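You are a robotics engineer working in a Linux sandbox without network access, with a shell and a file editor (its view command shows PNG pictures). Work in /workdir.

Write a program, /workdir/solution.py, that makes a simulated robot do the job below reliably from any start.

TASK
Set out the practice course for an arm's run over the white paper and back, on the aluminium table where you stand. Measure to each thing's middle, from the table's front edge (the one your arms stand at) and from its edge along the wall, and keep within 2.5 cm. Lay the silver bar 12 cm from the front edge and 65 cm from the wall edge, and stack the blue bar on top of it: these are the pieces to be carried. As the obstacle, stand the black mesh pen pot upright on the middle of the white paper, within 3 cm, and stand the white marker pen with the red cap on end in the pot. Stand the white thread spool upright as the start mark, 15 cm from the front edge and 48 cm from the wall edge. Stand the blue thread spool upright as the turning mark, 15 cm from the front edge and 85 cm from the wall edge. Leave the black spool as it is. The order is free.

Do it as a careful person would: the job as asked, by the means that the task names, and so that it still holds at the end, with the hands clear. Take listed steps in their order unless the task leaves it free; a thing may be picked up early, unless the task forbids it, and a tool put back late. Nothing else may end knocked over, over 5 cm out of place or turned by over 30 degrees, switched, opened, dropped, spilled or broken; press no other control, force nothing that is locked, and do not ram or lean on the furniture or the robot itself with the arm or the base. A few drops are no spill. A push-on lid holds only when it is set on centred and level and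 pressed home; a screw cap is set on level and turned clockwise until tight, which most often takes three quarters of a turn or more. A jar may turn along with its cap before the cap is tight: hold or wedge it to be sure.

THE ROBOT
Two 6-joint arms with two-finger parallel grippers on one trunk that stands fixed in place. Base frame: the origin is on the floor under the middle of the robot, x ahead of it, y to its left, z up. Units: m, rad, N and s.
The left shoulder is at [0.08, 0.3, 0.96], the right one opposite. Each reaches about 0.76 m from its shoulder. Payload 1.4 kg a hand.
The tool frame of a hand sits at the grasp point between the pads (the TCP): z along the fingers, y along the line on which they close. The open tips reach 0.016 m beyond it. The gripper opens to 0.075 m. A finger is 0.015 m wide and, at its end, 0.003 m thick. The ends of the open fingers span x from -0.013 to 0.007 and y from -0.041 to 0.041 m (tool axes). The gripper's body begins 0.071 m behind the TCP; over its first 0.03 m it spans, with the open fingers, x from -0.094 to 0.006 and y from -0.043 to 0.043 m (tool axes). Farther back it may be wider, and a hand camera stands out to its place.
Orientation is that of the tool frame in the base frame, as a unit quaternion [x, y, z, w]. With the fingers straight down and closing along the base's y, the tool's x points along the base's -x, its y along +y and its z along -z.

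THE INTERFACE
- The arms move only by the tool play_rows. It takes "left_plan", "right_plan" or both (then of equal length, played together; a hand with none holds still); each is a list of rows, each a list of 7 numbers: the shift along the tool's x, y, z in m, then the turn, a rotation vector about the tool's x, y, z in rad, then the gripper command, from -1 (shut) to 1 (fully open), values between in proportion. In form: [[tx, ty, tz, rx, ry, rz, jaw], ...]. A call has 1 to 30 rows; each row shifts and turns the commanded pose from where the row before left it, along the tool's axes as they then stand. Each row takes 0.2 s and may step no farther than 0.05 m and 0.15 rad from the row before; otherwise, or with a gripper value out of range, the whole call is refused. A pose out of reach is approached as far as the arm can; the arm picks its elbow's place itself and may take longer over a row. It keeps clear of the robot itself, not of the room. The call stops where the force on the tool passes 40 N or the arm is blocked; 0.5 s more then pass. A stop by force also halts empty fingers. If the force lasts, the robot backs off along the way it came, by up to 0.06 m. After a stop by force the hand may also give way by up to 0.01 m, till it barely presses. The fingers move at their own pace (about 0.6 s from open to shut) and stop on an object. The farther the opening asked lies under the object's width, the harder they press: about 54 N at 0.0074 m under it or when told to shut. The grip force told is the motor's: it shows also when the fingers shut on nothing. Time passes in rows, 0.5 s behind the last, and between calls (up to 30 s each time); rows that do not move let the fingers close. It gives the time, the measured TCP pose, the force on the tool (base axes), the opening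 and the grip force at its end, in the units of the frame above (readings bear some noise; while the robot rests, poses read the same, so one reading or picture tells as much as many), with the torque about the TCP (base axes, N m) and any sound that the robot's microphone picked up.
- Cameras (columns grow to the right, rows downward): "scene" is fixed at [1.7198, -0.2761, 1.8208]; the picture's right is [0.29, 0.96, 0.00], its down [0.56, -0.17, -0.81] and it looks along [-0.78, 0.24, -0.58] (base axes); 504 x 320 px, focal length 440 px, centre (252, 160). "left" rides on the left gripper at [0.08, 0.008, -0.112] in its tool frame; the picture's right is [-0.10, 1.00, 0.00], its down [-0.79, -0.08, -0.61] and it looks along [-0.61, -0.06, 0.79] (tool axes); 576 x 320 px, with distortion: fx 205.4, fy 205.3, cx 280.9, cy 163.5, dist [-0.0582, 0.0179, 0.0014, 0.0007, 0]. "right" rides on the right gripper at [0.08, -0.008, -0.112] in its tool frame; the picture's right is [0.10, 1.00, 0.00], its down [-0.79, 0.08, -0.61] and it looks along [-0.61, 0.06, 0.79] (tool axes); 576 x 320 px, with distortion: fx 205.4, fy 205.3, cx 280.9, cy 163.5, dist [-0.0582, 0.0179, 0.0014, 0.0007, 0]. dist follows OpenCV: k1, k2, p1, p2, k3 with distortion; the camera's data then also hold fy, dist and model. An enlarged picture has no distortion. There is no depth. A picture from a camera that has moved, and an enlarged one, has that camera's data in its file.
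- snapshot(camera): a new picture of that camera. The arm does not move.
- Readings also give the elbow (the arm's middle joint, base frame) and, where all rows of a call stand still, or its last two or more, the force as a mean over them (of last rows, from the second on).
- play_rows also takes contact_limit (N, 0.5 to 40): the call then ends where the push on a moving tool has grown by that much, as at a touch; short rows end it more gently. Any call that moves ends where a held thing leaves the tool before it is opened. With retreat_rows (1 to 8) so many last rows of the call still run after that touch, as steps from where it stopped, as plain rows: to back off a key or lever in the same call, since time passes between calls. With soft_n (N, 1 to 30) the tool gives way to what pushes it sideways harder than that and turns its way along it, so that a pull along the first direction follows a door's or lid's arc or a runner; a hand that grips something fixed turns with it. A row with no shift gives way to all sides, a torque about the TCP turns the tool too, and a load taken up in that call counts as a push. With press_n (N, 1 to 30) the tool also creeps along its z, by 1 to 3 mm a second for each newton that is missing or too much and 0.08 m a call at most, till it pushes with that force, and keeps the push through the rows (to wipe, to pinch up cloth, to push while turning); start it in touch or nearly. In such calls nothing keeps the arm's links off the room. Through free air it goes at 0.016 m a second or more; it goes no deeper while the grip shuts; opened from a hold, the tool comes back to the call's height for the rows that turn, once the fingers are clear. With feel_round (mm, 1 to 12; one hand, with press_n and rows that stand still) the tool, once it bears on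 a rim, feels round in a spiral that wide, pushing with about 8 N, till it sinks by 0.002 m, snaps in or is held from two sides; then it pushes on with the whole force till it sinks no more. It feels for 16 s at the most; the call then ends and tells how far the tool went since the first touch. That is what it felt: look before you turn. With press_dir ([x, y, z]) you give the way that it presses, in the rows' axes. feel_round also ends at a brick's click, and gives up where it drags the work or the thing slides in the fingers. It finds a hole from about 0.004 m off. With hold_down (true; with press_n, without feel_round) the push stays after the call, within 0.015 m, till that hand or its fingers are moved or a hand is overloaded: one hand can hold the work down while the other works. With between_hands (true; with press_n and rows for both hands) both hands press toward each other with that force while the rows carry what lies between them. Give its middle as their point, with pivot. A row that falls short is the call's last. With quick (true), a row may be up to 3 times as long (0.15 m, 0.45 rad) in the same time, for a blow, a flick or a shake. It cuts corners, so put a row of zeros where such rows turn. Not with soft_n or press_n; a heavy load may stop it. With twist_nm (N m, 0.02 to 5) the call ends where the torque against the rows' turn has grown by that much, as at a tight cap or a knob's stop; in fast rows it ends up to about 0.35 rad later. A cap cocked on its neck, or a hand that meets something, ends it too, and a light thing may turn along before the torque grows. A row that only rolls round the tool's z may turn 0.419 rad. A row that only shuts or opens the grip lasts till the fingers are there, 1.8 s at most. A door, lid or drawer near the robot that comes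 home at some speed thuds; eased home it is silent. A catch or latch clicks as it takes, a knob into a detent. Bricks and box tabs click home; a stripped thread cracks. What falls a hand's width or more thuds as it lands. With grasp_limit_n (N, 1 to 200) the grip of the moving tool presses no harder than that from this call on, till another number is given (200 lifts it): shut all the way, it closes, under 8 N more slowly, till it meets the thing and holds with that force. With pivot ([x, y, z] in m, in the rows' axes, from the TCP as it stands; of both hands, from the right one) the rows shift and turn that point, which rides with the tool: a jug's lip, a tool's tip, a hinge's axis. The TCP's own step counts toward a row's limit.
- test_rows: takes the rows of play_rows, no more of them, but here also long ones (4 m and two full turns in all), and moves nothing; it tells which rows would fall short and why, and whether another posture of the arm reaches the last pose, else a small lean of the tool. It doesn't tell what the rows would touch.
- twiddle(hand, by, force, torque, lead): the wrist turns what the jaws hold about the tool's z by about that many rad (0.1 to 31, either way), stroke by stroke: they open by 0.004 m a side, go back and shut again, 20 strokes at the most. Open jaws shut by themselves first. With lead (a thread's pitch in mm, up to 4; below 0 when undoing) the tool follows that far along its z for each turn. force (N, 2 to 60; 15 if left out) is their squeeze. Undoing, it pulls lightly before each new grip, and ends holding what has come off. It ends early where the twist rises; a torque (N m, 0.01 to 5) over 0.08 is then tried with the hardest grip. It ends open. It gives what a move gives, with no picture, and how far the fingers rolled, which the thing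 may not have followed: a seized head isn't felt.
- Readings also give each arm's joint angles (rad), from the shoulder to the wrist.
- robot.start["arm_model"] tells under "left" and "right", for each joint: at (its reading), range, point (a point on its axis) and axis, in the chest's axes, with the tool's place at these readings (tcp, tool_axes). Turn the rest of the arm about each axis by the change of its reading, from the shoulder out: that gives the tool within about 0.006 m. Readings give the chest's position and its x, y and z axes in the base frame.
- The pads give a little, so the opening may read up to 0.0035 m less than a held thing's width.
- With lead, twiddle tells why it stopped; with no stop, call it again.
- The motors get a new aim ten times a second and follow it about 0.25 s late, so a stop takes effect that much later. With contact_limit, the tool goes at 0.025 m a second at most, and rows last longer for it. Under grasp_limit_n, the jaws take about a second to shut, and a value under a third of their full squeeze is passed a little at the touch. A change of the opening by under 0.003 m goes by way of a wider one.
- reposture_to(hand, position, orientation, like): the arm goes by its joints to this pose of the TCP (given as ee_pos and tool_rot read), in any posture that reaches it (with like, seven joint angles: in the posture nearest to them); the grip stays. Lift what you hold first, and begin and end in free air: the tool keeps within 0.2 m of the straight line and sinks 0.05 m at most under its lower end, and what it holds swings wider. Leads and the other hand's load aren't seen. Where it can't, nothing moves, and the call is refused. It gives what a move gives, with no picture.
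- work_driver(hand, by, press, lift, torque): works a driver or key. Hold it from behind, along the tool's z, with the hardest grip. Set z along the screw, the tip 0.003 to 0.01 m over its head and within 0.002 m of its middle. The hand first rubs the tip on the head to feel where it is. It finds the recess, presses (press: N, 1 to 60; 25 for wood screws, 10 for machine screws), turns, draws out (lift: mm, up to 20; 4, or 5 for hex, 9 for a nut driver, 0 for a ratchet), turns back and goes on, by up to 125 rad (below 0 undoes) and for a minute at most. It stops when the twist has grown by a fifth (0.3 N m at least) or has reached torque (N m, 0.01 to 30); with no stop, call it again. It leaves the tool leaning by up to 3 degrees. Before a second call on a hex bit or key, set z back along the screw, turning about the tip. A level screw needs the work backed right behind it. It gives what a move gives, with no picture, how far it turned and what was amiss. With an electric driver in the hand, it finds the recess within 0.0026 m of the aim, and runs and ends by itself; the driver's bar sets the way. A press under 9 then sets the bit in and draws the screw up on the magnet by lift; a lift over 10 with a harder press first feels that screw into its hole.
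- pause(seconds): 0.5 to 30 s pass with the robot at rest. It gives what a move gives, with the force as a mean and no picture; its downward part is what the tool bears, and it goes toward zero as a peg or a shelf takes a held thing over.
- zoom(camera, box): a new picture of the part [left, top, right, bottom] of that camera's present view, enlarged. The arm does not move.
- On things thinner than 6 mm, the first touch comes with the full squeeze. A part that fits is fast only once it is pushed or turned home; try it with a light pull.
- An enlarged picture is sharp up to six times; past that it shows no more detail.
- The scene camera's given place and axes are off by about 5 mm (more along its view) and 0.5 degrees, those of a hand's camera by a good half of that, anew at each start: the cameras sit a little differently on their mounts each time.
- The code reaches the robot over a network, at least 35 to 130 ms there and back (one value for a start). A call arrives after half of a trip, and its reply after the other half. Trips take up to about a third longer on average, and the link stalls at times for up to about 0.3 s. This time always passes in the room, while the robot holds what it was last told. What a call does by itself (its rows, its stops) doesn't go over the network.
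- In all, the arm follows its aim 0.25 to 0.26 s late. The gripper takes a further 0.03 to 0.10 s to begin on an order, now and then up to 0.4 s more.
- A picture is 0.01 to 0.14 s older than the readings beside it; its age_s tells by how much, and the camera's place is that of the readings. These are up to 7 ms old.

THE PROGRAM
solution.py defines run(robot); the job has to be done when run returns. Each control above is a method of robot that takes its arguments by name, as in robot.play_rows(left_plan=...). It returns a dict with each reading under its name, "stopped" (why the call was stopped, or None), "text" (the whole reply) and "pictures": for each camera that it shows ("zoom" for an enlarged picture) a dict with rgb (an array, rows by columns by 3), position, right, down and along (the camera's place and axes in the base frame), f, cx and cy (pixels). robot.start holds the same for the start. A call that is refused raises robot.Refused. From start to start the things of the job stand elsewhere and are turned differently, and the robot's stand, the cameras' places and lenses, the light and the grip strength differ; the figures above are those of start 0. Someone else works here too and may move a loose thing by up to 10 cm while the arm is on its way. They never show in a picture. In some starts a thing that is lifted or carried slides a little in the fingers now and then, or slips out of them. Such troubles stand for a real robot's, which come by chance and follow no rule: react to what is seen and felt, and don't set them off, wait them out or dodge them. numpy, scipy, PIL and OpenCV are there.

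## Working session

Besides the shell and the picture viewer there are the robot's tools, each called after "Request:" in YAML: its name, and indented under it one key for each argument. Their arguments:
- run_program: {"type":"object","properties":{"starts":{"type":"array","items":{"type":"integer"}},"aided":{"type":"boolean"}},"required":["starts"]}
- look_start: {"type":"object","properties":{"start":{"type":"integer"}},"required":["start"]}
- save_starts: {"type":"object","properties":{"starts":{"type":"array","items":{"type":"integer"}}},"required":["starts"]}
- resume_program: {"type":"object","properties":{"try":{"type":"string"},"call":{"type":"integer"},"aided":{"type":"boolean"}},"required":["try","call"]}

Start 0 reads:
time: 0.0
left_ee_pos: [0.3969, 0.2986, 0.8852]
left_tool_rot: [0.004, 1.0, -0.003, 0.0]
left_ft_force: [0.0, -0.4, -0.8]
left_ft_torque: [0.02, 0.0, 0.01]
left_grip_width: 0.0748
left_grasp_force: 0.1
left_joint angles: [0.002, 0.466, 0.0, 1.628, 1.047, 1.564, -0.003]
left_elbow: [0.1962, 0.3, 1.1971]
right_ee_pos: [0.3064, -0.3003, 0.8847]
right_tool_rot: [0.0, 1.0, 0.004, 0.003]
right_ft_force: [-0.1, -0.6, 0.6]
right_ft_torque: [0.02, 0.01, -0.02]
right_grip_width: 0.075
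right_grasp_force: 0.1
right_joint angles: [-0.005, 0.138, 0.0, 2.065, 0.934, 1.564, -0.005]
right_elbow: [0.116, -0.3012, 1.2221]
chest position: [-0.0001, 0.0, 0.96]
chest axes: [[1.0, 0.0, 0.0], [0.0, 1.0, 0.0], [0.0, 0.0, 1.0]]
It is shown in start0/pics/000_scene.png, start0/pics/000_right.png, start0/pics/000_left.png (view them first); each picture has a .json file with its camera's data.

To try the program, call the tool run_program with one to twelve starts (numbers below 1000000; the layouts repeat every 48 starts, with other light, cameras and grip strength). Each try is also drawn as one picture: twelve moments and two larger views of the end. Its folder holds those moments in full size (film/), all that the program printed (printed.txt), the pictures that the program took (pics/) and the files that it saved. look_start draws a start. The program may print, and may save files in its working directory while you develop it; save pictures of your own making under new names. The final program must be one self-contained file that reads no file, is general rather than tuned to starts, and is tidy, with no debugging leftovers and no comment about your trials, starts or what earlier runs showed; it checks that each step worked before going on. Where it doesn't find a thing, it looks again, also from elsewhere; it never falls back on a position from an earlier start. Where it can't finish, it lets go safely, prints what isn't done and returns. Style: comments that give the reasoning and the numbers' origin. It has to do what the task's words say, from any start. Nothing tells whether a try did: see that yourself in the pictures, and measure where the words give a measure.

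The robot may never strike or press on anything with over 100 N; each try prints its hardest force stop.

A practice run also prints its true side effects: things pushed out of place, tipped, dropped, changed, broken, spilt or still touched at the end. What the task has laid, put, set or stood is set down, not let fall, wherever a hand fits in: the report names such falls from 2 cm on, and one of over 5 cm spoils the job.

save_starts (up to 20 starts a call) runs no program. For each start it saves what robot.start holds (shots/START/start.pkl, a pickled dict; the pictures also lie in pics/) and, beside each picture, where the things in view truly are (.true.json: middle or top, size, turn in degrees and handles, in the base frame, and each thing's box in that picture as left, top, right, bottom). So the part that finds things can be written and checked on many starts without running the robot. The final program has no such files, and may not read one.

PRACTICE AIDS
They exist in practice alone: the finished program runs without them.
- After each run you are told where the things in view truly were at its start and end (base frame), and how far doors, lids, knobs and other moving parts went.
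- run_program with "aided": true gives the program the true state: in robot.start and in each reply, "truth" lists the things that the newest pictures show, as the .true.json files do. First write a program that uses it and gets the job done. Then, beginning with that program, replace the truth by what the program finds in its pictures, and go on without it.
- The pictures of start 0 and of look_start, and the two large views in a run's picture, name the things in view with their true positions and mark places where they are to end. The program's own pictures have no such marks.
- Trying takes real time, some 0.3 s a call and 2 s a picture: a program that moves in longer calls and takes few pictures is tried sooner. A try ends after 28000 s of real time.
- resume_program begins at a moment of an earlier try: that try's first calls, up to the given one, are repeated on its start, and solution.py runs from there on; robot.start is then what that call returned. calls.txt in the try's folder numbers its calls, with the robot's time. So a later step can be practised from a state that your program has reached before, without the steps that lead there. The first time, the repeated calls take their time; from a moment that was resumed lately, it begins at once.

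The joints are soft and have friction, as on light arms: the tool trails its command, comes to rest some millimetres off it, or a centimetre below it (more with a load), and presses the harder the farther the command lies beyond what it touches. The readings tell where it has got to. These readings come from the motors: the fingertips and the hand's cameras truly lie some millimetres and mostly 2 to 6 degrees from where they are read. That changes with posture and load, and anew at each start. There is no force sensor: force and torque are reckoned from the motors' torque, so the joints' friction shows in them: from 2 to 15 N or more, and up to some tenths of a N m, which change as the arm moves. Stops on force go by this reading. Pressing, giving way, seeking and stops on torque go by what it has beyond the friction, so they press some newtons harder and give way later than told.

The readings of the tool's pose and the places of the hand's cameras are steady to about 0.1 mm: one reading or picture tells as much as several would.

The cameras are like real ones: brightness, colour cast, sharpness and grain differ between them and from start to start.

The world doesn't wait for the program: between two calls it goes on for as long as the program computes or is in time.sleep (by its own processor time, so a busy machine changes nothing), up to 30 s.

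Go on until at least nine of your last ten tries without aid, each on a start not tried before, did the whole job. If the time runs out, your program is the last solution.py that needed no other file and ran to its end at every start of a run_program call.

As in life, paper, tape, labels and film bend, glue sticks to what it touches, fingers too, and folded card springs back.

```bash
cd /workdir; ls -laR . | head -50; cat start0/pics/*.json; nproc; free -g; python3 -V; pip list 2>/dev/null
```

```text
.:
total 16
drwxr-xr-x  4 agent agent 4096 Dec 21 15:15 .
drwxr-xr-x 22 root  root  4096 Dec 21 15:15 ..
drwxr-xr-x  2 agent agent 4096 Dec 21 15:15 pics
drwxr-xr-x  3 agent agent 4096 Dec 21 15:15 start0

./pics:
total 8
drwxr-xr-x 2 agent agent 4096 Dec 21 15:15 .
drwxr-xr-x 4 agent agent 4096 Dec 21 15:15 ..

./start0:
total 12
drwxr-xr-x 3 agent agent 4096 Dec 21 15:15 .
drwxr-xr-x 4 agent agent 4096 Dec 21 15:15 ..
drwxr-xr-x 2 agent agent 4096 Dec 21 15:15 pics

./start0/pics:
total 704
drwxr-xr-x 2 agent agent   4096 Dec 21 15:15 .
drwxr-xr-x 3 agent agent   4096 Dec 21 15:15 ..
-rw-r--r-- 1 agent agent    278 Jan  1  1970 000_left.json
-rw-r--r-- 1 agent agent 220452 Jan  1  1970 000_left.png
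-rw-r--r-- 1 agent agent    276 Jan  1  1970 000_right.json
-rw-r--r-- 1 agent agent 245926 Jan  1  1970 000_right.png
-rw-r--r-- 1 agent agent    198 Jan  1  1970 000_scene.json
-rw-r--r-- 1 agent agent 228416 Jan  1  1970 000_scene.png
{"position": [0.3179, 0.3068, 0.9966], "right": [0.1042, 0.9946, -0.0066], "down": [0.7873, -0.0783, 0.6116], "along": [0.6078, -0.0689, -0.7911], "f": 205.4, "cx": 280.9, "cy": 163.5, "fy": 205.3, "dist": [-0.0582, 0.0179, 0.0014, 0.0007, 0], "model": "radial", "age_s": 0.033}{"position": [0.2257, -0.309, 0.9958], "right": [-0.0985, 0.9951, 0.0067], "down": [0.7849, 0.0735, 0.6152], "along": [0.6117, 0.0658, -0.7883], "f": 205.4, "cx": 280.9, "cy": 163.5, "fy": 205.3, "dist": [-0.0582, 0.0179, 0.0014, 0.0007, 0], "model": "radial", "age_s": 0.041}{"position": [1.7198, -0.2761, 1.8208], "right": [0.2925, 0.9563, 0.0], "down": [0.5553, -0.1699, -0.8141], "along": [-0.7785, 0.2381, -0.5808], "f": 439.6, "cx": 252.0, "cy": 160.0, "age_s": 0.058}2
               total        used        free      shared  buff/cache   available
Mem:               3           0           3           0           0           3
Swap:              0           0           0
Python 3.13.15
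```

View /workdir/start0/pics/000_scene.png

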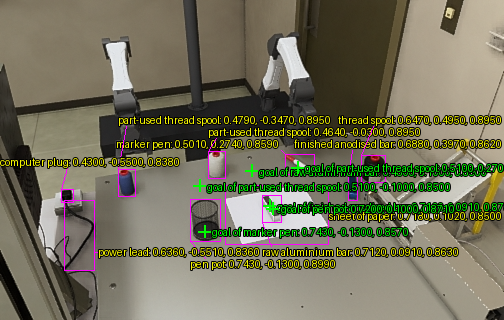

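View /workdir/start0/pics/000_right.png

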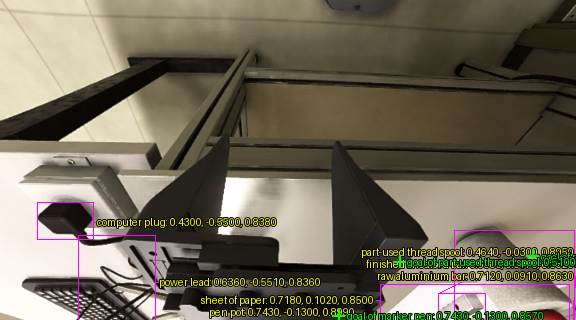

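View /workdir/start0/pics/000_left.png

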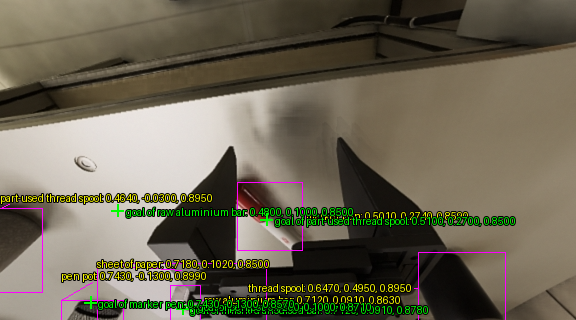

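Request:
save_starts:
  starts: [0,1,2,3,4,5,6,7,8,9,10,11,12,13,14,15,16,17,18,19]

```text
shots/0: start.pkl, pics/000_scene.true.json, pics/000_right.true.json, pics/000_left.true.json
shots/1: start.pkl, pics/000_scene.true.json, pics/000_right.true.json, pics/000_left.true.json
shots/2: start.pkl, pics/000_scene.true.json, pics/000_right.true.json, pics/000_left.true.json
shots/3: start.pkl, pics/000_scene.true.json, pics/000_right.true.json, pics/000_left.true.json
shots/4: start.pkl, pics/000_scene.true.json, pics/000_right.true.json, pics/000_left.true.json
shots/5: start.pkl, pics/000_scene.true.json, pics/000_right.true.json, pics/000_left.true.json
shots/6: start.pkl, pics/000_scene.true.json, pics/000_right.true.json, pics/000_left.true.json
shots/7: start.pkl, pics/000_scene.true.json, pics/000_right.true.json, pics/000_left.true.json
shots/8: start.pkl, pics/000_scene.true.json, pics/000_right.true.json, pics/000_left.true.json
shots/9: start.pkl, pics/000_scene.true.json, pics/000_right.true.json, pics/000_left.true.json
shots/10: start.pkl, pics/000_scene.true.json, pics/000_right.true.json, pics/000_left.true.json
shots/11: start.pkl, pics/000_scene.true.json, pics/000_right.true.json, pics/000_left.true.json
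shots/12: start.pkl, pics/000_scene.true.json, pics/000_right.true.json, pics/000_left.true.json
shots/13: start.pkl, pics/000_scene.true.json, pics/000_right.true.json, pics/000_left.true.json
start 14: the simulator could not run this start; take another
shots/15: start.pkl, pics/000_scene.true.json, pics/000_right.true.json, pics/000_left.true.json
shots/16: start.pkl, pics/000_scene.true.json, pics/000_right.true.json, pics/000_left.true.json
shots/17: start.pkl, pics/000_scene.true.json, pics/000_right.true.json, pics/000_left.true.json
shots/18: start.pkl, pics/000_scene.true.json, pics/000_right.true.json, pics/000_left.true.json
shots/19: start.pkl, pics/000_scene.true.json, pics/000_right.true.json, pics/000_left.true.json
```

```bash
cd /workdir; ls -R shots/0; cat shots/0/pics/000_scene.true.json; echo; python3 -c "
import pickle, numpy as np
d=pickle.load(open('shots/0/start.pkl','rb'))
for k,v in d.items():
    if k=='pictures':
        for c,p in v.items(): print(c,{a:(b if a!='rgb' else (b.shape,b.dtype)) for a,b in p.items()})
    else: print(k,v)
"; python3 -c "import cv2,scipy,numpy,PIL;print(cv2.__version__,scipy.__version__,numpy.__version__,PIL.__version__)"; python3 -c "import matplotlib"; python3 -c "import torch"; python3 -c "import sklearn"; which gcc g++
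```

```text
shots/0:
pics
start.pkl

shots/0/pics:
000_left.json
000_left.png
000_left.true.json
000_right.json
000_right.png
000_right.true.json
000_scene.json
000_scene.png
000_scene.true.json
{"time_s": 0.0, "things": [{"name": "raw aluminium bar", "centre": [0.712, 0.091, 0.863], "size": [0.025, 0.105, 0.025], "yaw": -88.0, "tilt": 0, "foot_top_z": [0.85, 0.875], "box": [262, 195, 281, 222]}, {"name": "aluminium table top", "top": [0.871, 0.146, 0.85], "size": [1.196, 1.019], "yaw": -90.0}, {"name": "finished anodised bar", "centre": [0.688, 0.397, 0.862], "size": [0.025, 0.105, 0.025], "yaw": 64.0, "tilt": 0, "foot_top_z": [0.85, 0.875], "box": [348, 175, 357, 200]}, {"name": "pen pot", "centre": [0.743, -0.13, 0.899], "size": [0.08, 0.08, 0.098], "yaw": 177.0, "tilt": 0, "foot_top_z": [0.85, 0.948], "box": [190, 199, 220, 241]}, {"name": "sheet of paper", "centre": [0.718, 0.102, 0.85], "corners": [[0.825, -0.038, 0.85], [0.827, 0.241, 0.85], [0.611, 0.242, 0.85], [0.609, -0.037, 0.85]], "top_z": 0.85, "box": [225, 185, 328, 244]}, {"name": "marker pen", "centre": [0.501, 0.274, 0.859], "size": [0.135, 0.02, 0.018], "yaw": -155.0, "tilt": 0, "foot_top_z": [0.85, 0.868], "box": [285, 154, 314, 174]}, {"name": "part-used thread spool", "centre": [0.464, -0.03, 0.895], "size": [0.057, 0.057, 0.09], "yaw": 70.0, "tilt": 0, "foot_top_z": [0.85, 0.94], "box": [208, 151, 225, 178]}, {"name": "part-used thread spool", "centre": [0.479, -0.347, 0.895], "size": [0.045, 0.045, 0.09], "yaw": 0.0, "tilt": 0, "foot_top_z": [0.85, 0.94], "box": [118, 169, 135, 196]}, {"name": "computer plug", "centre": [0.43, -0.55, 0.838], "size": [0.034, 0.036, 0.045], "yaw": -90.0, "tilt": 0, "foot_top_z": [0.815, 0.86], "box": [61, 189, 73, 202]}, {"name": "thread spool", "centre": [0.647, 0.495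, 0.895], "size": [0.071, 0.071, 0.09], "yaw": -90.0, "tilt": 0, "foot_top_z": [0.85, 0.94], "box": [361, 155, 385, 182]}, {"name": "power lead", "centre": [0.636, -0.551, 0.836], "corners": [[0.75, -0.585, 0.81], [0.545, -0.479, 0.805], [0.461, -0.55, 0.849], [0.745, -0.613, 0.838]], "top_z": 0.95, "box": [64, 200, 94, 270]}]}
stopped None
text time: 0.0
left_ee_pos: [0.3969, 0.2986, 0.8852]
left_tool_rot: [0.004, 1.0, -0.003, 0.0]
left_ft_force: [0.0, -0.4, -0.8]
left_ft_torque: [0.02, 0.0, 0.01]
left_grip_width: 0.0748
left_grasp_force: 0.1
left_joint angles: [0.002, 0.466, 0.0, 1.628, 1.047, 1.564, -0.003]
left_elbow: [0.1962, 0.3, 1.1971]
right_ee_pos: [0.3064, -0.3003, 0.8847]
right_tool_rot: [0.0, 1.0, 0.004, 0.003]
right_ft_force: [-0.1, -0.6, 0.6]
right_ft_torque: [0.02, 0.01, -0.02]
right_grip_width: 0.075
right_grasp_force: 0.1
right_joint angles: [-0.005, 0.138, 0.0, 2.065, 0.934, 1.564, -0.005]
right_elbow: [0.116, -0.3012, 1.2221]
chest position: [-0.0001, 0.0, 0.96]
chest axes: [[1.0, 0.0, 0.0], [0.0, 1.0, 0.0], [0.0, 0.0, 1.0]]
time 0.0
left_ee_pos [0.3969, 0.2986, 0.8852]
left_tool_rot [0.004, 1.0, -0.003, 0.0]
left_ft_force [0.0, -0.4, -0.8]
left_ft_torque [0.02, 0.0, 0.01]
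left_grip_width 0.0748
left_grasp_force 0.1
left_joint angles [0.002, 0.466, 0.0, 1.628, 1.047, 1.564, -0.003]
left_elbow [0.1962, 0.3, 1.1971]
right_ee_pos [0.3064, -0.3003, 0.8847]
right_tool_rot [0.0, 1.0, 0.004, 0.003]
right_ft_force [-0.1, -0.6, 0.6]
right_ft_torque [0.02, 0.01, -0.02]
right_grip_width 0.075
right_grasp_force 0.1
right_joint angles [-0.005, 0.138, 0.0, 2.065, 0.934, 1.564, -0.005]
right_elbow [0.116, -0.3012, 1.2221]
chest position [-0.0001, 0.0, 0.96]
chest axes [[1.0, 0.0, 0.0], [0.0, 1.0, 0.0], [0.0, 0.0, 1.0]]
scene {'position': array([ 1.7198, -0.2761,  1.8208]), 'right': array([0.2925, 0.9563, 0.    ]), 'down': array([ 0.5553, -0.1699, -0.8141]), 'along': array([-0.7785,  0.2381, -0.5808]), 'f': 439.6, 'cx': 252.0, 'cy': 160.0, 'age_s': 0.058, 'rgb': ((320, 504, 3), dtype('uint8'))}
right {'position': array([ 0.2257, -0.309 ,  0.9958]), 'right': array([-0.0985,  0.9951,  0.0067]), 'down': array([0.7849, 0.0735, 0.6152]), 'along': array([ 0.6117,  0.0658, -0.7883]), 'f': 205.4, 'cx': 280.9, 'cy': 163.5, 'fy': 205.3, 'dist': array([-0.0582,  0.0179,  0.0014,  0.0007,  0.    ]), 'model': 'radial', 'age_s': 0.041, 'rgb': ((320, 576, 3), dtype('uint8'))}
left {'position': array([0.3179, 0.3068, 0.9966]), 'right': array([ 0.1042,  0.9946, -0.0066]), 'down': array([ 0.7873, -0.0783,  0.6116]), 'along': array([ 0.6078, -0.0689, -0.7911]), 'f': 205.4, 'cx': 280.9, 'cy': 163.5, 'fy': 205.3, 'dist': array([-0.0582,  0.0179,  0.0014,  0.0007,  0.    ]), 'model': 'radial', 'age_s': 0.033, 'rgb': ((320, 576, 3), dtype('uint8'))}
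arm_model {'left': {'at': [0.00227, 0.46583, 0.0, 1.62804, 1.0472, 1.56434, -0.00436], 'range': [[-2.58309, 3.01942], [-1.53589, 2.05949], [0.0, 0.0], [0.03491, 3.05433], [-1.53589, 1.53589], [0.03491, 3.10669], [-2.05949, 2.05949]], 'point': [[0.06, 0.3, -0.0409], [0.08, 0.2999, 0.0], [0.08, 0.2999, 0.0], [0.1986, 0.2997, 0.2359], [0.4408, 0.2991, 0.1654], [0.4803, 0.2991, 0.0914], [0.4408, 0.2989, 0.0561]], 'axis': [[0.0, 0.0, -1.0], [0.0022, 1.0, 0.0], [0.0, 0.0, 0.0], [0.0022, 1.0, 0.0], [0.0022, 1.0, 0.0], [1.0, -0.0022, 0.0004], [-0.0004, 0.0064, 1.0]], 'slides': [False, False, False, False, False, False, False], 'tcp': [0.3969, 0.2984, -0.0749], 'tool_axes': [[-1.0, 0.0066, -0.0004], [0.0066, 1.0, -0.0064], [0.0004, -0.0064, -1.0]]}, 'right': {'at': [-0.00524, 0.13736, 0.0, 2.06542, 0.93393, 1.56329, -0.00593], 'range': [[-2.58309, 3.01942], [-1.53589, 2.05949], [0.0, 0.0], [0.03491, 3.05433], [-1.53589, 1.53589], [0.03491, 3.10669], [-2.05949, 2.05949]], 'point': [[0.06, -0.3, -0.0409], [0.08, -0.3001, 0.0], [0.08, -0.3001, 0.0], [0.1161, -0.3003, 0.2615], [0.3493, -0.3015, 0.1652], [0.3891, -0.3017, 0.0914], [0.3498, -0.3013, 0.0559]], 'axis': [[0.0, 0.0, 1.0], [0.0052, 1.0, 0.0], [0.0, 0.0, 0.0], [0.0052, 1.0, 0.0], [0.0052, 1.0, 0.0], [-1.0, 0.0052, -0.0049], [0.0049, 0.0075, -1.0]], 'slides': [False, False, False, False, False, False, False], 'tcp': [0.3064, -0.3003, -0.0753], 'tool_axes': [[-1.0, -0.0006, -0.0049], [-0.0007, 1.0, 0.0075], [0.0049, 0.0075, -1.0]]}}
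4.12.0 1.16.1 2.3.5 12.3.0Traceback (most recent call last):
  File "<string>", line 1, in <module>
    import matplotlib
ModuleNotFoundError: No module named 'matplotlib'
Traceback (most recent call last):
  File "<string>", line 1, in <module>
    import torch
ModuleNotFoundError: No module named 'torch'
Traceback (most recent call last):
  File "<string>", line 1, in <module>
    import sklearn
ModuleNotFoundError: No module named 'sklearn'
which: no gcc in (/usr/local/sbin:/usr/local/bin:/usr/sbin:/usr/bin:/sbin:/bin)
which: no g++ in (/usr/local/sbin:/usr/local/bin:/usr/sbin:/usr/bin:/sbin:/bin)
```

Request:
save_starts:
  starts: [20,21,22,23,24,25,26,27,28,29,30,31]

```text
shots/20: start.pkl, pics/000_scene.true.json, pics/000_right.true.json, pics/000_left.true.json
shots/21: start.pkl, pics/000_scene.true.json, pics/000_right.true.json, pics/000_left.true.json
shots/22: start.pkl, pics/000_scene.true.json, pics/000_right.true.json, pics/000_left.true.json
shots/23: start.pkl, pics/000_scene.true.json, pics/000_right.true.json, pics/000_left.true.json
shots/24: start.pkl, pics/000_scene.true.json, pics/000_right.true.json, pics/000_left.true.json
shots/25: start.pkl, pics/000_scene.true.json, pics/000_right.true.json, pics/000_left.true.json
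shots/26: start.pkl, pics/000_scene.true.json, pics/000_right.true.json, pics/000_left.true.json
shots/27: start.pkl, pics/000_scene.true.json, pics/000_right.true.json, pics/000_left.true.json
shots/28: start.pkl, pics/000_scene.true.json, pics/000_right.true.json, pics/000_left.true.json
shots/29: start.pkl, pics/000_scene.true.json, pics/000_right.true.json, pics/000_left.true.json
shots/30: start.pkl, pics/000_scene.true.json, pics/000_right.true.json, pics/000_left.true.json
shots/31: start.pkl, pics/000_scene.true.json, pics/000_right.true.json, pics/000_left.true.json
```

```bash
cd /workdir; mkdir -p view; cat > mont.py <<'E'
import sys, cv2, numpy as np
def mont(files, out, cols=2, scale=1.0, labels=None):
    ims=[]
    for i,f in enumerate(files):
        im=cv2.imread(f) if isinstance(f,str) else f
        im=cv2.resize(im,None,fx=scale,fy=scale,interpolation=cv2.INTER_CUBIC)
        lab=labels[i] if labels else (f[-40:] if isinstance(f,str) else '')
        cv2.putText(im,str(lab),(4,14),cv2.FONT_HERSHEY_SIMPLEX,0.45,(0,255,255),1)
        ims.append(im)
    h=max(i.shape[0] for i in ims); w=max(i.shape[1] for i in ims)
    rows=(len(ims)+cols-1)//cols
    M=np.zeros((rows*h,cols*w,3),np.uint8)
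    for k,im in enumerate(ims):
        M[(k//cols)*h:(k//cols)*h+im.shape[0],(k%cols)*w:(k%cols)*w+im.shape[1]]=im
    cv2.imwrite(out,M)
if __name__=='__main__':
    mont(sys.argv[4:],sys.argv[1],int(sys.argv[2]),float(sys.argv[3]))
E
python3 mont.py view/a.png 1 3 shots/0/pics/000_scene.png; python3 mont.py view/b.png 3 1.2 shots/{1,2,3,4,5,6,7,8,9,10,11,12}/pics/000_scene.png
```

```text
(no output)
```

View /workdir/view/a.png

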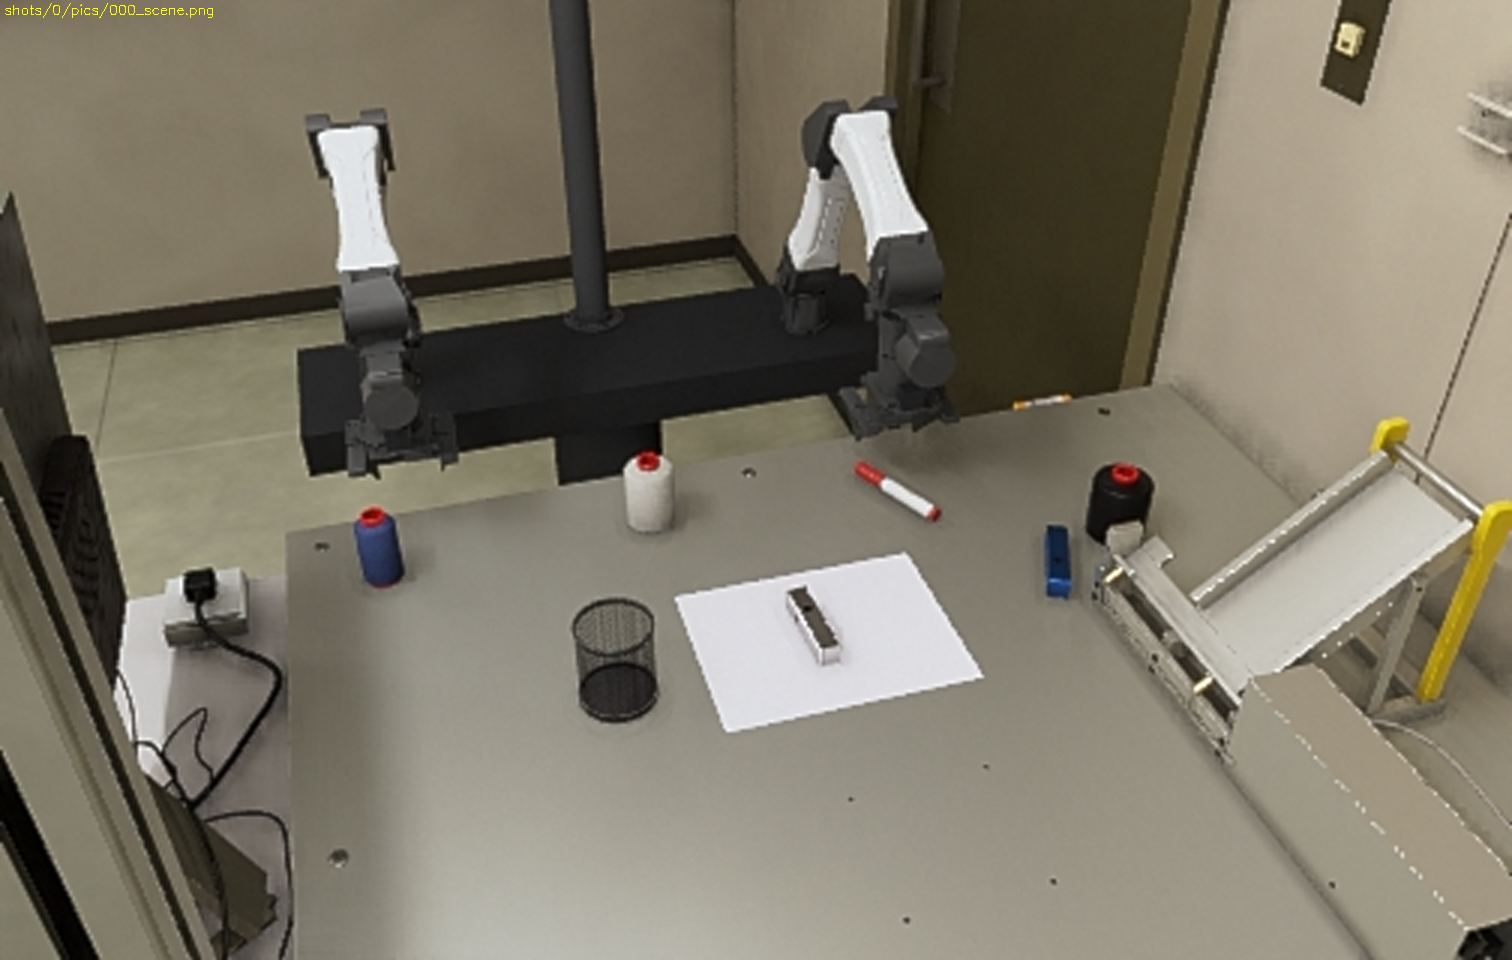

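View /workdir/view/b.png

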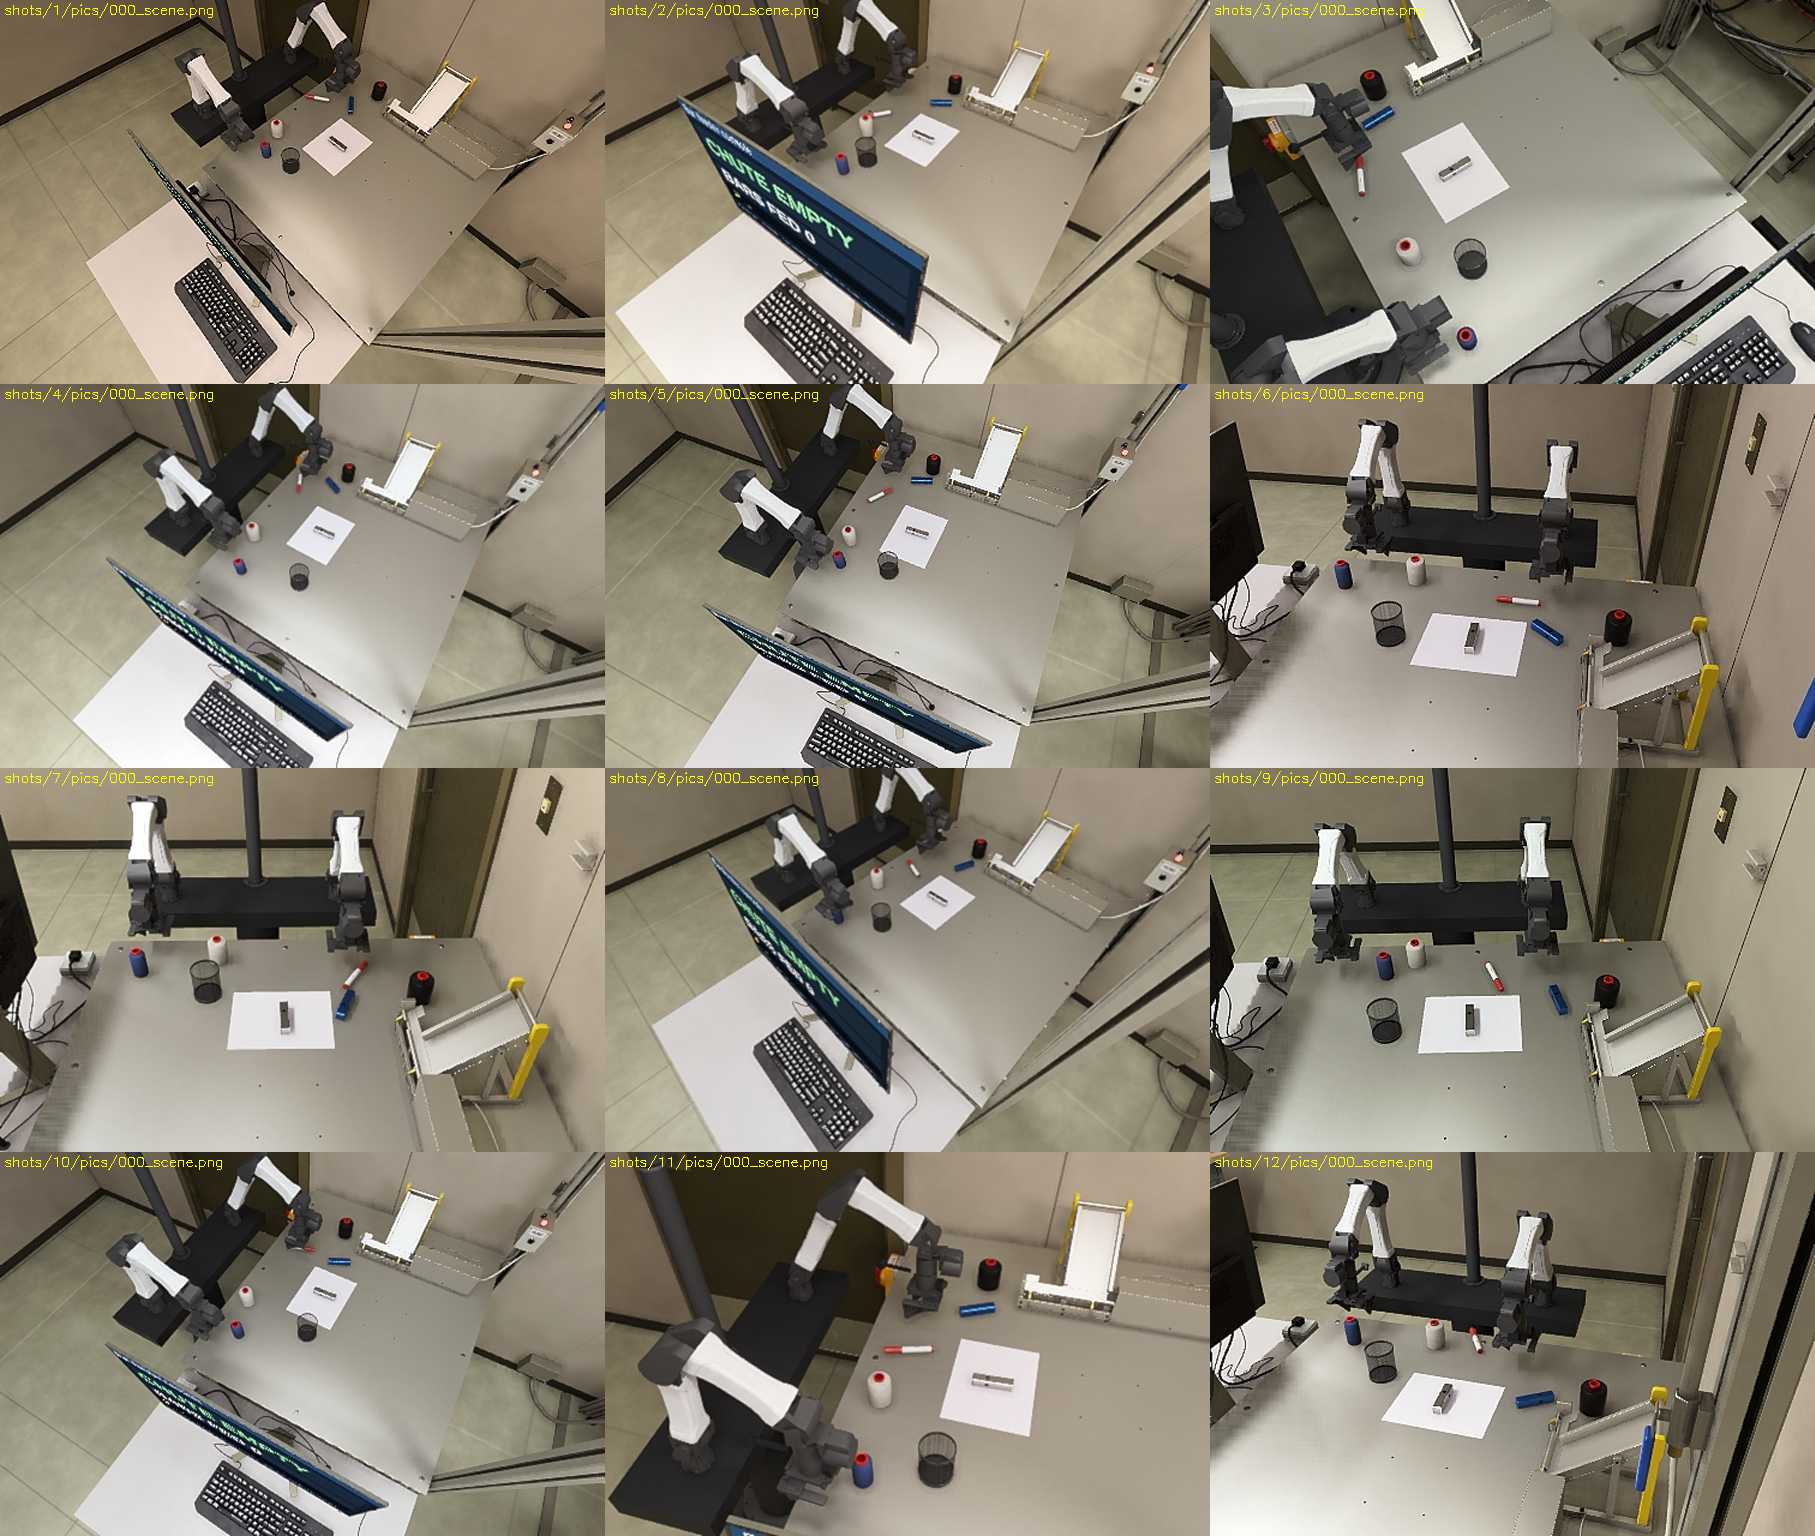

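```bash
cd /workdir; cat > tab.py <<'E'
import json,pickle,glob,numpy as np,os
for s in sorted(int(x) for x in os.listdir('shots')):
    if not os.path.exists(f'shots/{s}/start.pkl'): continue
    d=pickle.load(open(f'shots/{s}/start.pkl','rb'))
    T={}
    for c in ['scene','left','right']:
        for t in json.load(open(f'shots/{s}/pics/000_{c}.true.json'))['things']:
            T[(t['name'],tuple(t.get('size',[])))]=t
    p=d['pictures']['scene']
    print('==',s,'cam',p['position'],p['f'],p['rgb'].shape,'L',d['left_ee_pos'],'R',d['right_ee_pos'],d['chest position'])
    o=''
    for k,t in sorted(T.items()):
        if 'plug' in k[0] or 'lead' in k[0]: continue
        o+=f" | {k[0][:9]}{k[1] if s<2 or 'spool' in k[0] else ''} {t.get('centre',t.get('top'))} {t.get('yaw')}"
    print(o)
E
python3 tab.py | cut -c1-900 | head -40
```

```text
== 0 cam [ 1.7198 -0.2761  1.8208] 439.6 (320, 504, 3) L [0.3969, 0.2986, 0.8852] R [0.3064, -0.3003, 0.8847] [-0.0001, 0.0, 0.96]
 | aluminium(1.196, 1.019) [0.871, 0.146, 0.85] -90.0 | finished (0.025, 0.105, 0.025) [0.688, 0.397, 0.862] 64.0 | marker pe(0.135, 0.02, 0.018) [0.501, 0.274, 0.859] -155.0 | part-used(0.045, 0.045, 0.09) [0.479, -0.347, 0.895] 0.0 | part-used(0.057, 0.057, 0.09) [0.464, -0.03, 0.895] 70.0 | pen pot(0.08, 0.08, 0.098) [0.743, -0.13, 0.899] 177.0 | raw alumi(0.025, 0.105, 0.025) [0.712, 0.091, 0.863] -88.0 | sheet of () [0.718, 0.102, 0.85] None | thread sp(0.071, 0.071, 0.09) [0.647, 0.495, 0.895] -90.0
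== 1 cam [ 1.1572 -0.6565  1.9871] 235.0 (320, 504, 3) L [0.3977, 0.2998, 0.886] R [0.3077, -0.3007, 0.8847] [0.0001, 0.0001, 0.9598]
 | aluminium(1.196, 1.019) [0.822, 0.096, 0.85] -90.0 | finished (0.025, 0.105, 0.025) [0.544, 0.287, 0.862] 40.0 | marker pe(0.135, 0.02, 0.018) [0.381, 0.201, 0.859] -148.0 | part-used(0.045, 0.045, 0.09) [0.468, -0.236, 0.895] -15.0 | part-used(0.057, 0.057, 0.09) [0.41, -0.114, 0.895] 13.0 | pen pot(0.08, 0.08, 0.098) [0.598, -0.197, 0.899] -89.0 | raw alumi(0.025, 0.105, 0.025) [0.667, 0.05, 0.863] -87.0 | sheet of () [0.668, 0.052, 0.85] None | thread sp(0.071, 0.071, 0.09) [0.597, 0.445, 0.895] -90.0
== 2 cam [ 1.2721 -0.7888  1.7672] 256.8 (320, 504, 3) L [0.3955, 0.3014, 0.8855] R [0.3978, -0.2999, 0.8848] [-0.0002, 0.0002, 0.9599]
 | aluminium [0.871, 0.146, 0.85] -90.0 | finished  [0.653, 0.359, 0.862] -56.0 | marker pe [0.453, 0.109, 0.859] -127.0 | part-used(0.045, 0.045, 0.09) [0.575, -0.255, 0.895] 141.0 | part-used(0.057, 0.057, 0.09) [0.497, -0.02, 0.895] 162.0 | pen pot [0.611, -0.151, 0.899] -7.0 | raw alumi [0.725, 0.096, 0.863] -88.0 | sheet of  [0.718, 0.102, 0.85] None | thread sp(0.071, 0.071, 0.09) [0.647, 0.495, 0.895] -90.0
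== 3 cam [ 0.4258 -0.5711  2.0332] 377.9 (320, 504, 3) L [0.3965, 0.3002, 0.8859] R [0.3064, -0.3, 0.8846] [0.0002, -0.0003, 0.9601]
 | aluminium [0.822, 0.146, 0.85] -90.0 | finished  [0.557, 0.392, 0.862] -83.0 | main swit [0.22, 0.58, 0.748] None | marker pe [0.423, 0.233, 0.859] 70.0 | part-used(0.045, 0.045, 0.09) [0.448, -0.351, 0.895] -12.0 | part-used(0.057, 0.057, 0.09) [0.432, -0.074, 0.895] 25.0 | pen pot [0.559, -0.186, 0.899] -172.0 | raw alumi [0.67, 0.096, 0.863] -87.0 | sheet of  [0.668, 0.102, 0.85] None | thread sp(0.071, 0.071, 0.09) [0.597, 0.495, 0.895] -90.0
== 4 cam [ 1.0597 -0.7705  1.9719] 241.6 (320, 504, 3) L [0.3972, 0.2996, 0.8855] R [0.3059, -0.3003, 0.8845] [0.0, 0.0, 0.9601]
 | aluminium [0.822, 0.046, 0.85] -90.0 | finished  [0.558, 0.302, 0.862] 63.0 | marker pe [0.396, 0.226, 0.859] -64.0 | part-used(0.045, 0.045, 0.09) [0.476, -0.367, 0.895] -55.0 | part-used(0.057, 0.057, 0.09) [0.409, -0.186, 0.895] -156.0 | pen pot [0.724, -0.278, 0.899] 180.0 | raw alumi [0.679, 0.007, 0.863] -87.0 | sheet of  [0.668, 0.002, 0.85] None | thread sp(0.071, 0.071, 0.09) [0.597, 0.395, 0.895] -90.0
== 5 cam [ 0.9771 -0.7623  2.0533] 266.4 (320, 504, 3) L [0.3972, 0.3029, 0.886] R [0.3078, -0.3012, 0.8849] [-0.0001, -0.0001, 0.9601]
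 | aluminium [0.822, 0.046, 0.85] -90.0 | finished  [0.575, 0.304, 0.862] 111.0 | marker pe [0.427, 0.14, 0.859] 58.0 | part-used(0.045, 0.045, 0.09) [0.442, -0.267, 0.895] -46.0 | part-used(0.057, 0.057, 0.09) [0.423, -0.143, 0.895] -49.0 | pen pot [0.643, -0.212, 0.899] -178.0 | raw alumi [0.676, 0.01, 0.863] -87.0 | sheet of  [0.668, 0.002, 0.85] None | thread sp(0.071, 0.071, 0.09) [0.597, 0.395, 0.895] -90.0
== 6 cam [1.7286 0.3797 1.8279] 439.6 (320, 504, 3) L [0.3935, 0.3001, 0.8913] R [0.3062, -0.3002, 0.8843] [-0.0001, 0.0001, 0.9599]
 | aluminium [0.822, 0.146, 0.85] -90.0 | finished  [0.608, 0.304, 0.862] 141.0 | marker pe [0.473, 0.206, 0.859] -91.0 | part-used(0.045, 0.045, 0.09) [0.467, -0.346, 0.895] -102.0 | part-used(0.057, 0.057, 0.09) [0.411, -0.128, 0.895] 35.0 | pen pot [0.681, -0.122, 0.899] -6.0 | raw alumi [0.663, 0.104, 0.863] -88.0 | sheet of  [0.668, 0.102, 0.85] None | thread sp(0.071, 0.071, 0.09) [0.597, 0.495, 0.895] -90.0
== 7 cam [1.6878 0.1244 1.9056] 439.6 (320, 504, 3) L [0.3971, 0.2995, 0.885] R [0.3069, -0.2997, 0.8846] [0.0, -0.0002, 0.96]
 | aluminium [0.822, 0.146, 0.85] -90.0 | finished  [0.628, 0.282, 0.862] 67.0 | marker pe [0.496, 0.325, 0.859] 147.0 | part-used(0.045, 0.045, 0.09) [0.473, -0.322, 0.895] 168.0 | part-used(0.057, 0.057, 0.09) [0.417, -0.093, 0.895] 95.0 | pen pot [0.566, -0.111, 0.899] 92.0 | raw alumi [0.676, 0.11, 0.863] -87.0 | sheet of  [0.668, 0.102, 0.85] None | thread sp(0.071, 0.071, 0.09) [0.597, 0.495, 0.895] -90.0
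== 8 cam [ 1.2727 -0.7146  1.8295] 251.4 (320, 504, 3) L [0.3967, 0.3029, 0.8904] R [0.3982, -0.2988, 0.885] [-0.0001, 0.0001, 0.96]
 | aluminium [0.822, 0.146, 0.85] -90.0 | finished  [0.607, 0.369, 0.862] -19.0 | marker pe [0.435, 0.181, 0.859] 158.0 | part-used(0.045, 0.045, 0.09) [0.444, -0.297, 0.895] 44.0 | part-used(0.057, 0.057, 0.09) [0.396, -0.024, 0.895] -109.0 | pen pot [0.597, -0.18, 0.899] 0.0 | raw alumi [0.666, 0.099, 0.863] -87.0 | sheet of  [0.668, 0.102, 0.85] None | thread sp(0.071, 0.071, 0.09) [0.597, 0.495, 0.895] -90.0
== 9 cam [1.7129 0.1859 1.9499] 439.6 (320, 504, 3) L [0.3962, 0.3011, 0.8871] R [0.3976, -0.3036, 0.8841] [0.0001, -0.0001, 0.9599]
 | aluminium [0.822, 0.146, 0.85] -90.0 | finished  [0.595, 0.355, 0.862] -77.0 | marker pe [0.483, 0.167, 0.859] 19.0 | part-used(0.045, 0.045, 0.09) [0.463, -0.167, 0.895] -42.0 | part-used(0.057, 0.057, 0.09) [0.405, -0.078, 0.895] -13.0 | pen pot [0.7, -0.131, 0.899] 107.0 | raw alumi [0.669, 0.098, 0.863] -87.0 | sheet of  [0.668, 0.102, 0.85] None | thread sp(0.071, 0.071, 0.09) [0.597, 0.495, 0.895] -90.0
== 10 cam [ 0.9876 -0.6749  1.9939] 259.0 (320, 504, 3) L [0.3996, 0.2997, 0.8853] R [0.3057, -0.2981, 0.8843] [-0.0002, -0.0, 0.96]
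 | aluminium [0.822, 0.146, 0.85] -90.0 | finished  [0.652, 0.313, 0.862] -65.0 | marker pe [0.447, 0.304, 0.859] 16.0 | part-used(0.045, 0.045, 0.09) [0.45, -0.242, 0.895] 137.0 | part-used(0.057, 0.057, 0.09) [0.393, -0.084, 0.895] -76.0 | pen pot [0.698, -0.101, 0.899] 88.0 | raw alumi [0.676, 0.11, 0.863] -87.0 | sheet of  [0.668, 0.102, 0.85] None | thread sp(0.071, 0.071, 0.09) [0.597, 0.495, 0.895] -90.0
== 11 cam [ 0.6776 -0.8082  1.8932] 439.6 (320, 504, 3) L [0.3972, 0.3025, 0.8862] R [0.3067, -0.3002, 0.8846] [0.0001, 0.0, 0.9599]
 | aluminium [0.822, 0.146, 0.85] -90.0 | finished  [0.585, 0.362, 0.862] -63.0 | main swit [0.22, 0.58, 0.748] None | marker pe [0.431, 0.158, 0.859] -162.0 | part-used(0.045, 0.045, 0.09) [0.433, -0.249, 0.895] 110.0 | part-used(0.057, 0.057, 0.09) [0.404, -0.024, 0.895] -115.0 | pen pot [0.582, -0.187, 0.899] -173.0 | raw alumi [0.668, 0.096, 0.863] -87.0 | sheet of  [0.668, 0.102, 0.85] None | thread sp(0.071, 0.071, 0.09) [0.597, 0.495, 0.895] -90.0
== 12 cam [1.7022 0.6186 1.7819] 439.6 (320, 504, 3) L [0.3976, 0.2997, 0.8849] R [0.3032, -0.2998, 0.8844] [-0.0001, -0.0001, 0.96]
 | aluminium [0.822, 0.196, 0.85] -90.0 | finished  [0.607, 0.39, 0.862] -149.0 | marker pe [0.357, 0.14, 0.859] -150.0 | part-used(0.045, 0.045, 0.09) [0.454, -0.241, 0.895] 74.0 | part-used(0.057, 0.057, 0.09) [0.409, 0.024, 0.895] -87.0 | pen pot [0.594, -0.071, 0.899] 177.0 | raw alumi [0.665, 0.145, 0.863] -88.0 | sheet of  [0.668, 0.152, 0.85] None | thread sp(0.071, 0.071, 0.09) [0.597, 0.545, 0.895] -90.0
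== 13 cam [ 1.1859 -0.785   1.7957] 254.4 (320, 504, 3) L [0.3984, 0.2969, 0.8854] R [0.3977, -0.3014, 0.8845] [-0.0, -0.0, 0.9599]
 | aluminium [0.822, 0.146, 0.85] -90.0 | finished  [0.563, 0.362, 0.862] -95.0 | marker pe [0.359, 0.17, 0.859] 74.0 | part-used(0.045, 0.045, 0.09) [0.467, -0.198, 0.895] 145.0 | part-used(0.057, 0.057, 0.09) [0.436, -0.108, 0.895] 38.0 | pen pot [0.638, -0.247, 0.899] 6.0 | raw alumi [0.666, 0.106, 0.863] -87.0 | sheet of  [0.668, 0.102, 0.85] None | thread sp(0.071, 0.071, 0.09) [0.597, 0.495, 0.895] -90.0
== 15 cam [ 1.0862 -0.6436  1.9461] 258.9 (320, 504, 3) L [0.3993, 0.2975, 0.8861] R [0.3989, -0.2993, 0.8854] [0.0001, 0.0002, 0.9599]
 | aluminium [0.871, 0.196, 0.85] -90.0 | finished  [0.592, 0.354, 0.862] 115.0 | marker pe [0.438, 0.321, 0.859] 50.0 | part-used(0.045, 0.045, 0.09) [0.523, -0.266, 0.895] 90.0 | part-used(0.057, 0.057, 0.09) [0.499, 0.0, 0.895] 166.0 | pen pot [0.7, -0.19, 0.899] 98.0 | raw alumi [0.713, 0.159, 0.863] -88.0 | sheet of  [0.718, 0.152, 0.85] None | thread sp(0.071, 0.071, 0.09) [0.647, 0.545, 0.895] -90.0
== 16 cam [1.4113 0.5192 2.0603] 354.1 (320, 504, 3) L [0.3935, 0.3024, 0.8921] R [0.3061, -0.3025, 0.8846] [0.0001, -0.0002, 0.9601]
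 | aluminium [0.822, 0.146, 0.85] -90.0 | finished  [0.554, 0.348, 0.862] -81.0 | marker pe [0.47, 0.139, 0.859] -160.0 | part-used(0.045, 0.045, 0.09) [0.46, -0.337, 0.895] -115.0 | part-used(0.057, 0.057, 0.09) [0.431, -0.091, 0.895] 133.0 | pen pot [0.722, -0.127, 0.899] 179.0 | raw alumi [0.677, 0.098, 0.863] -87.0 | sheet of  [0.668, 0.102, 0.85] None | thread sp(0.071, 0.071, 0.09) [0.597, 0.495, 0.895] -90.0
== 17 cam [1.8513 0.2638 1.7596] 439.6 (320, 504, 3) L [0.3993, 0.2992, 0.8868] R [0.3992, -0.3011, 0.8858] [0.0, 0.0001, 0.96]
 | aluminium [0.871, 0.146, 0.85] -90.0 | finished  [0.659, 0.295, 0.862] -30.0 | marker pe [0.49, 0.115, 0.859] 42.0 | part-used(0.045, 0.045, 0.09) [0.51, -0.259, 0.895] 106.0 | part-used(0.057, 0.057, 0.09) [0.465, -0.086, 0.895] -42.0 | pen pot [0.636, -0.196, 0.899] -90.0 | raw alumi [0.716, 0.09, 0.863] -88.0 | sheet of  [0.718, 0.102, 0.85] None | thread sp(0.071, 0.071, 0.09) [0.647, 0.495, 0.895] -90.0
== 18 cam [ 1.7792 -0.0928  1.7613] 439.6 (320, 504, 3) L [0.3976, 0.3027, 0.8861] R [0.3069, -0.3008, 0.8845] [0.0001, -0.0, 0.9601]
 | aluminium [0.822, 0.146, 0.85] -90.0 | finished  [0.621, 0.372, 0.862] -28.0 | marker pe [0.446, 0.161, 0.859] 98.0 | part-used(0.045, 0.045, 0.09) [0.452, -0.335, 0.895] 123.0 | part-used(0.057, 0.057, 0.09) [0.413, -0.125, 0.895] -22.0 | pen pot [0.68, -0.159, 0.899] -179.0 | raw alumi [0.663, 0.093, 0.863] -88.0 | sheet of  [0.668, 0.102, 0.85] None | thread sp(0.071, 0.071, 0.09) [0.597, 0.495, 0.895] -90.0
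== 19 cam [1.5407 0.0553 2.0275] 439.6 (320, 504, 3) L [0.394, 0.301, 0.8886] R [0.3072, -0.3015, 0.8849] [0.0001, -0.0, 0.9599]
 | aluminium [0.822, 0.196, 0.85] -90.0 | finished  [0.601, 0.367, 0.862] -55.0 | marker pe [0.44, 0.238, 0.859] -159.0 | part-used(0.045, 0.045, 0.09) [0.504, -0.24, 0.895] -169.0 | part-used(0.057, 0.057, 0.09) [0.438, -0.062, 0.895] 139.0 | pen pot [0.648, -0.059, 0.899] 9.0 | raw alumi [0.67, 0.144, 0.863] -87.0 | sheet of  [0.668, 0.152, 0.85] None | thread sp(0.071, 0.071, 0.09) [0.597, 0.545, 0.895] -90.0
== 20 cam [ 1.3206 -0.8191  1.8304] 258.6 (320, 504, 3) L [0.3975, 0.2998, 0.8853] R [0.3935, -0.3007, 0.8845] [-0.0001, 0.0001, 0.9599]
 | aluminium [0.871, 0.096, 0.85] -90.0 | finished  [0.665, 0.357, 0.862] 87.0 | marker pe [0.503, 0.288, 0.859] 141.0 | part-used(0.045, 0.045, 0.09) [0.515, -0.22, 0.895] -152.0 | part-used(0.057, 0.057, 0.09) [0.443, -0.078, 0.895] 54.0 | pen pot [0.626, -0.286, 0.899] 179.0 | raw alumi [0.709, 0.06, 0.863] -87.0 | sheet of  [0.718, 0.052, 0.85] None | thread sp(0.071, 0.071, 0.09) [0.647, 0.445, 0.895] -90.0
```

```bash
cd /workdir; python3 mont.py view/b.png 3 1.1 shots/{13,15,16,17,18,19,20,21,22,23,24,25,26,27,28,29,30,31}/pics/000_scene.png
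```

```text
(no output)
```

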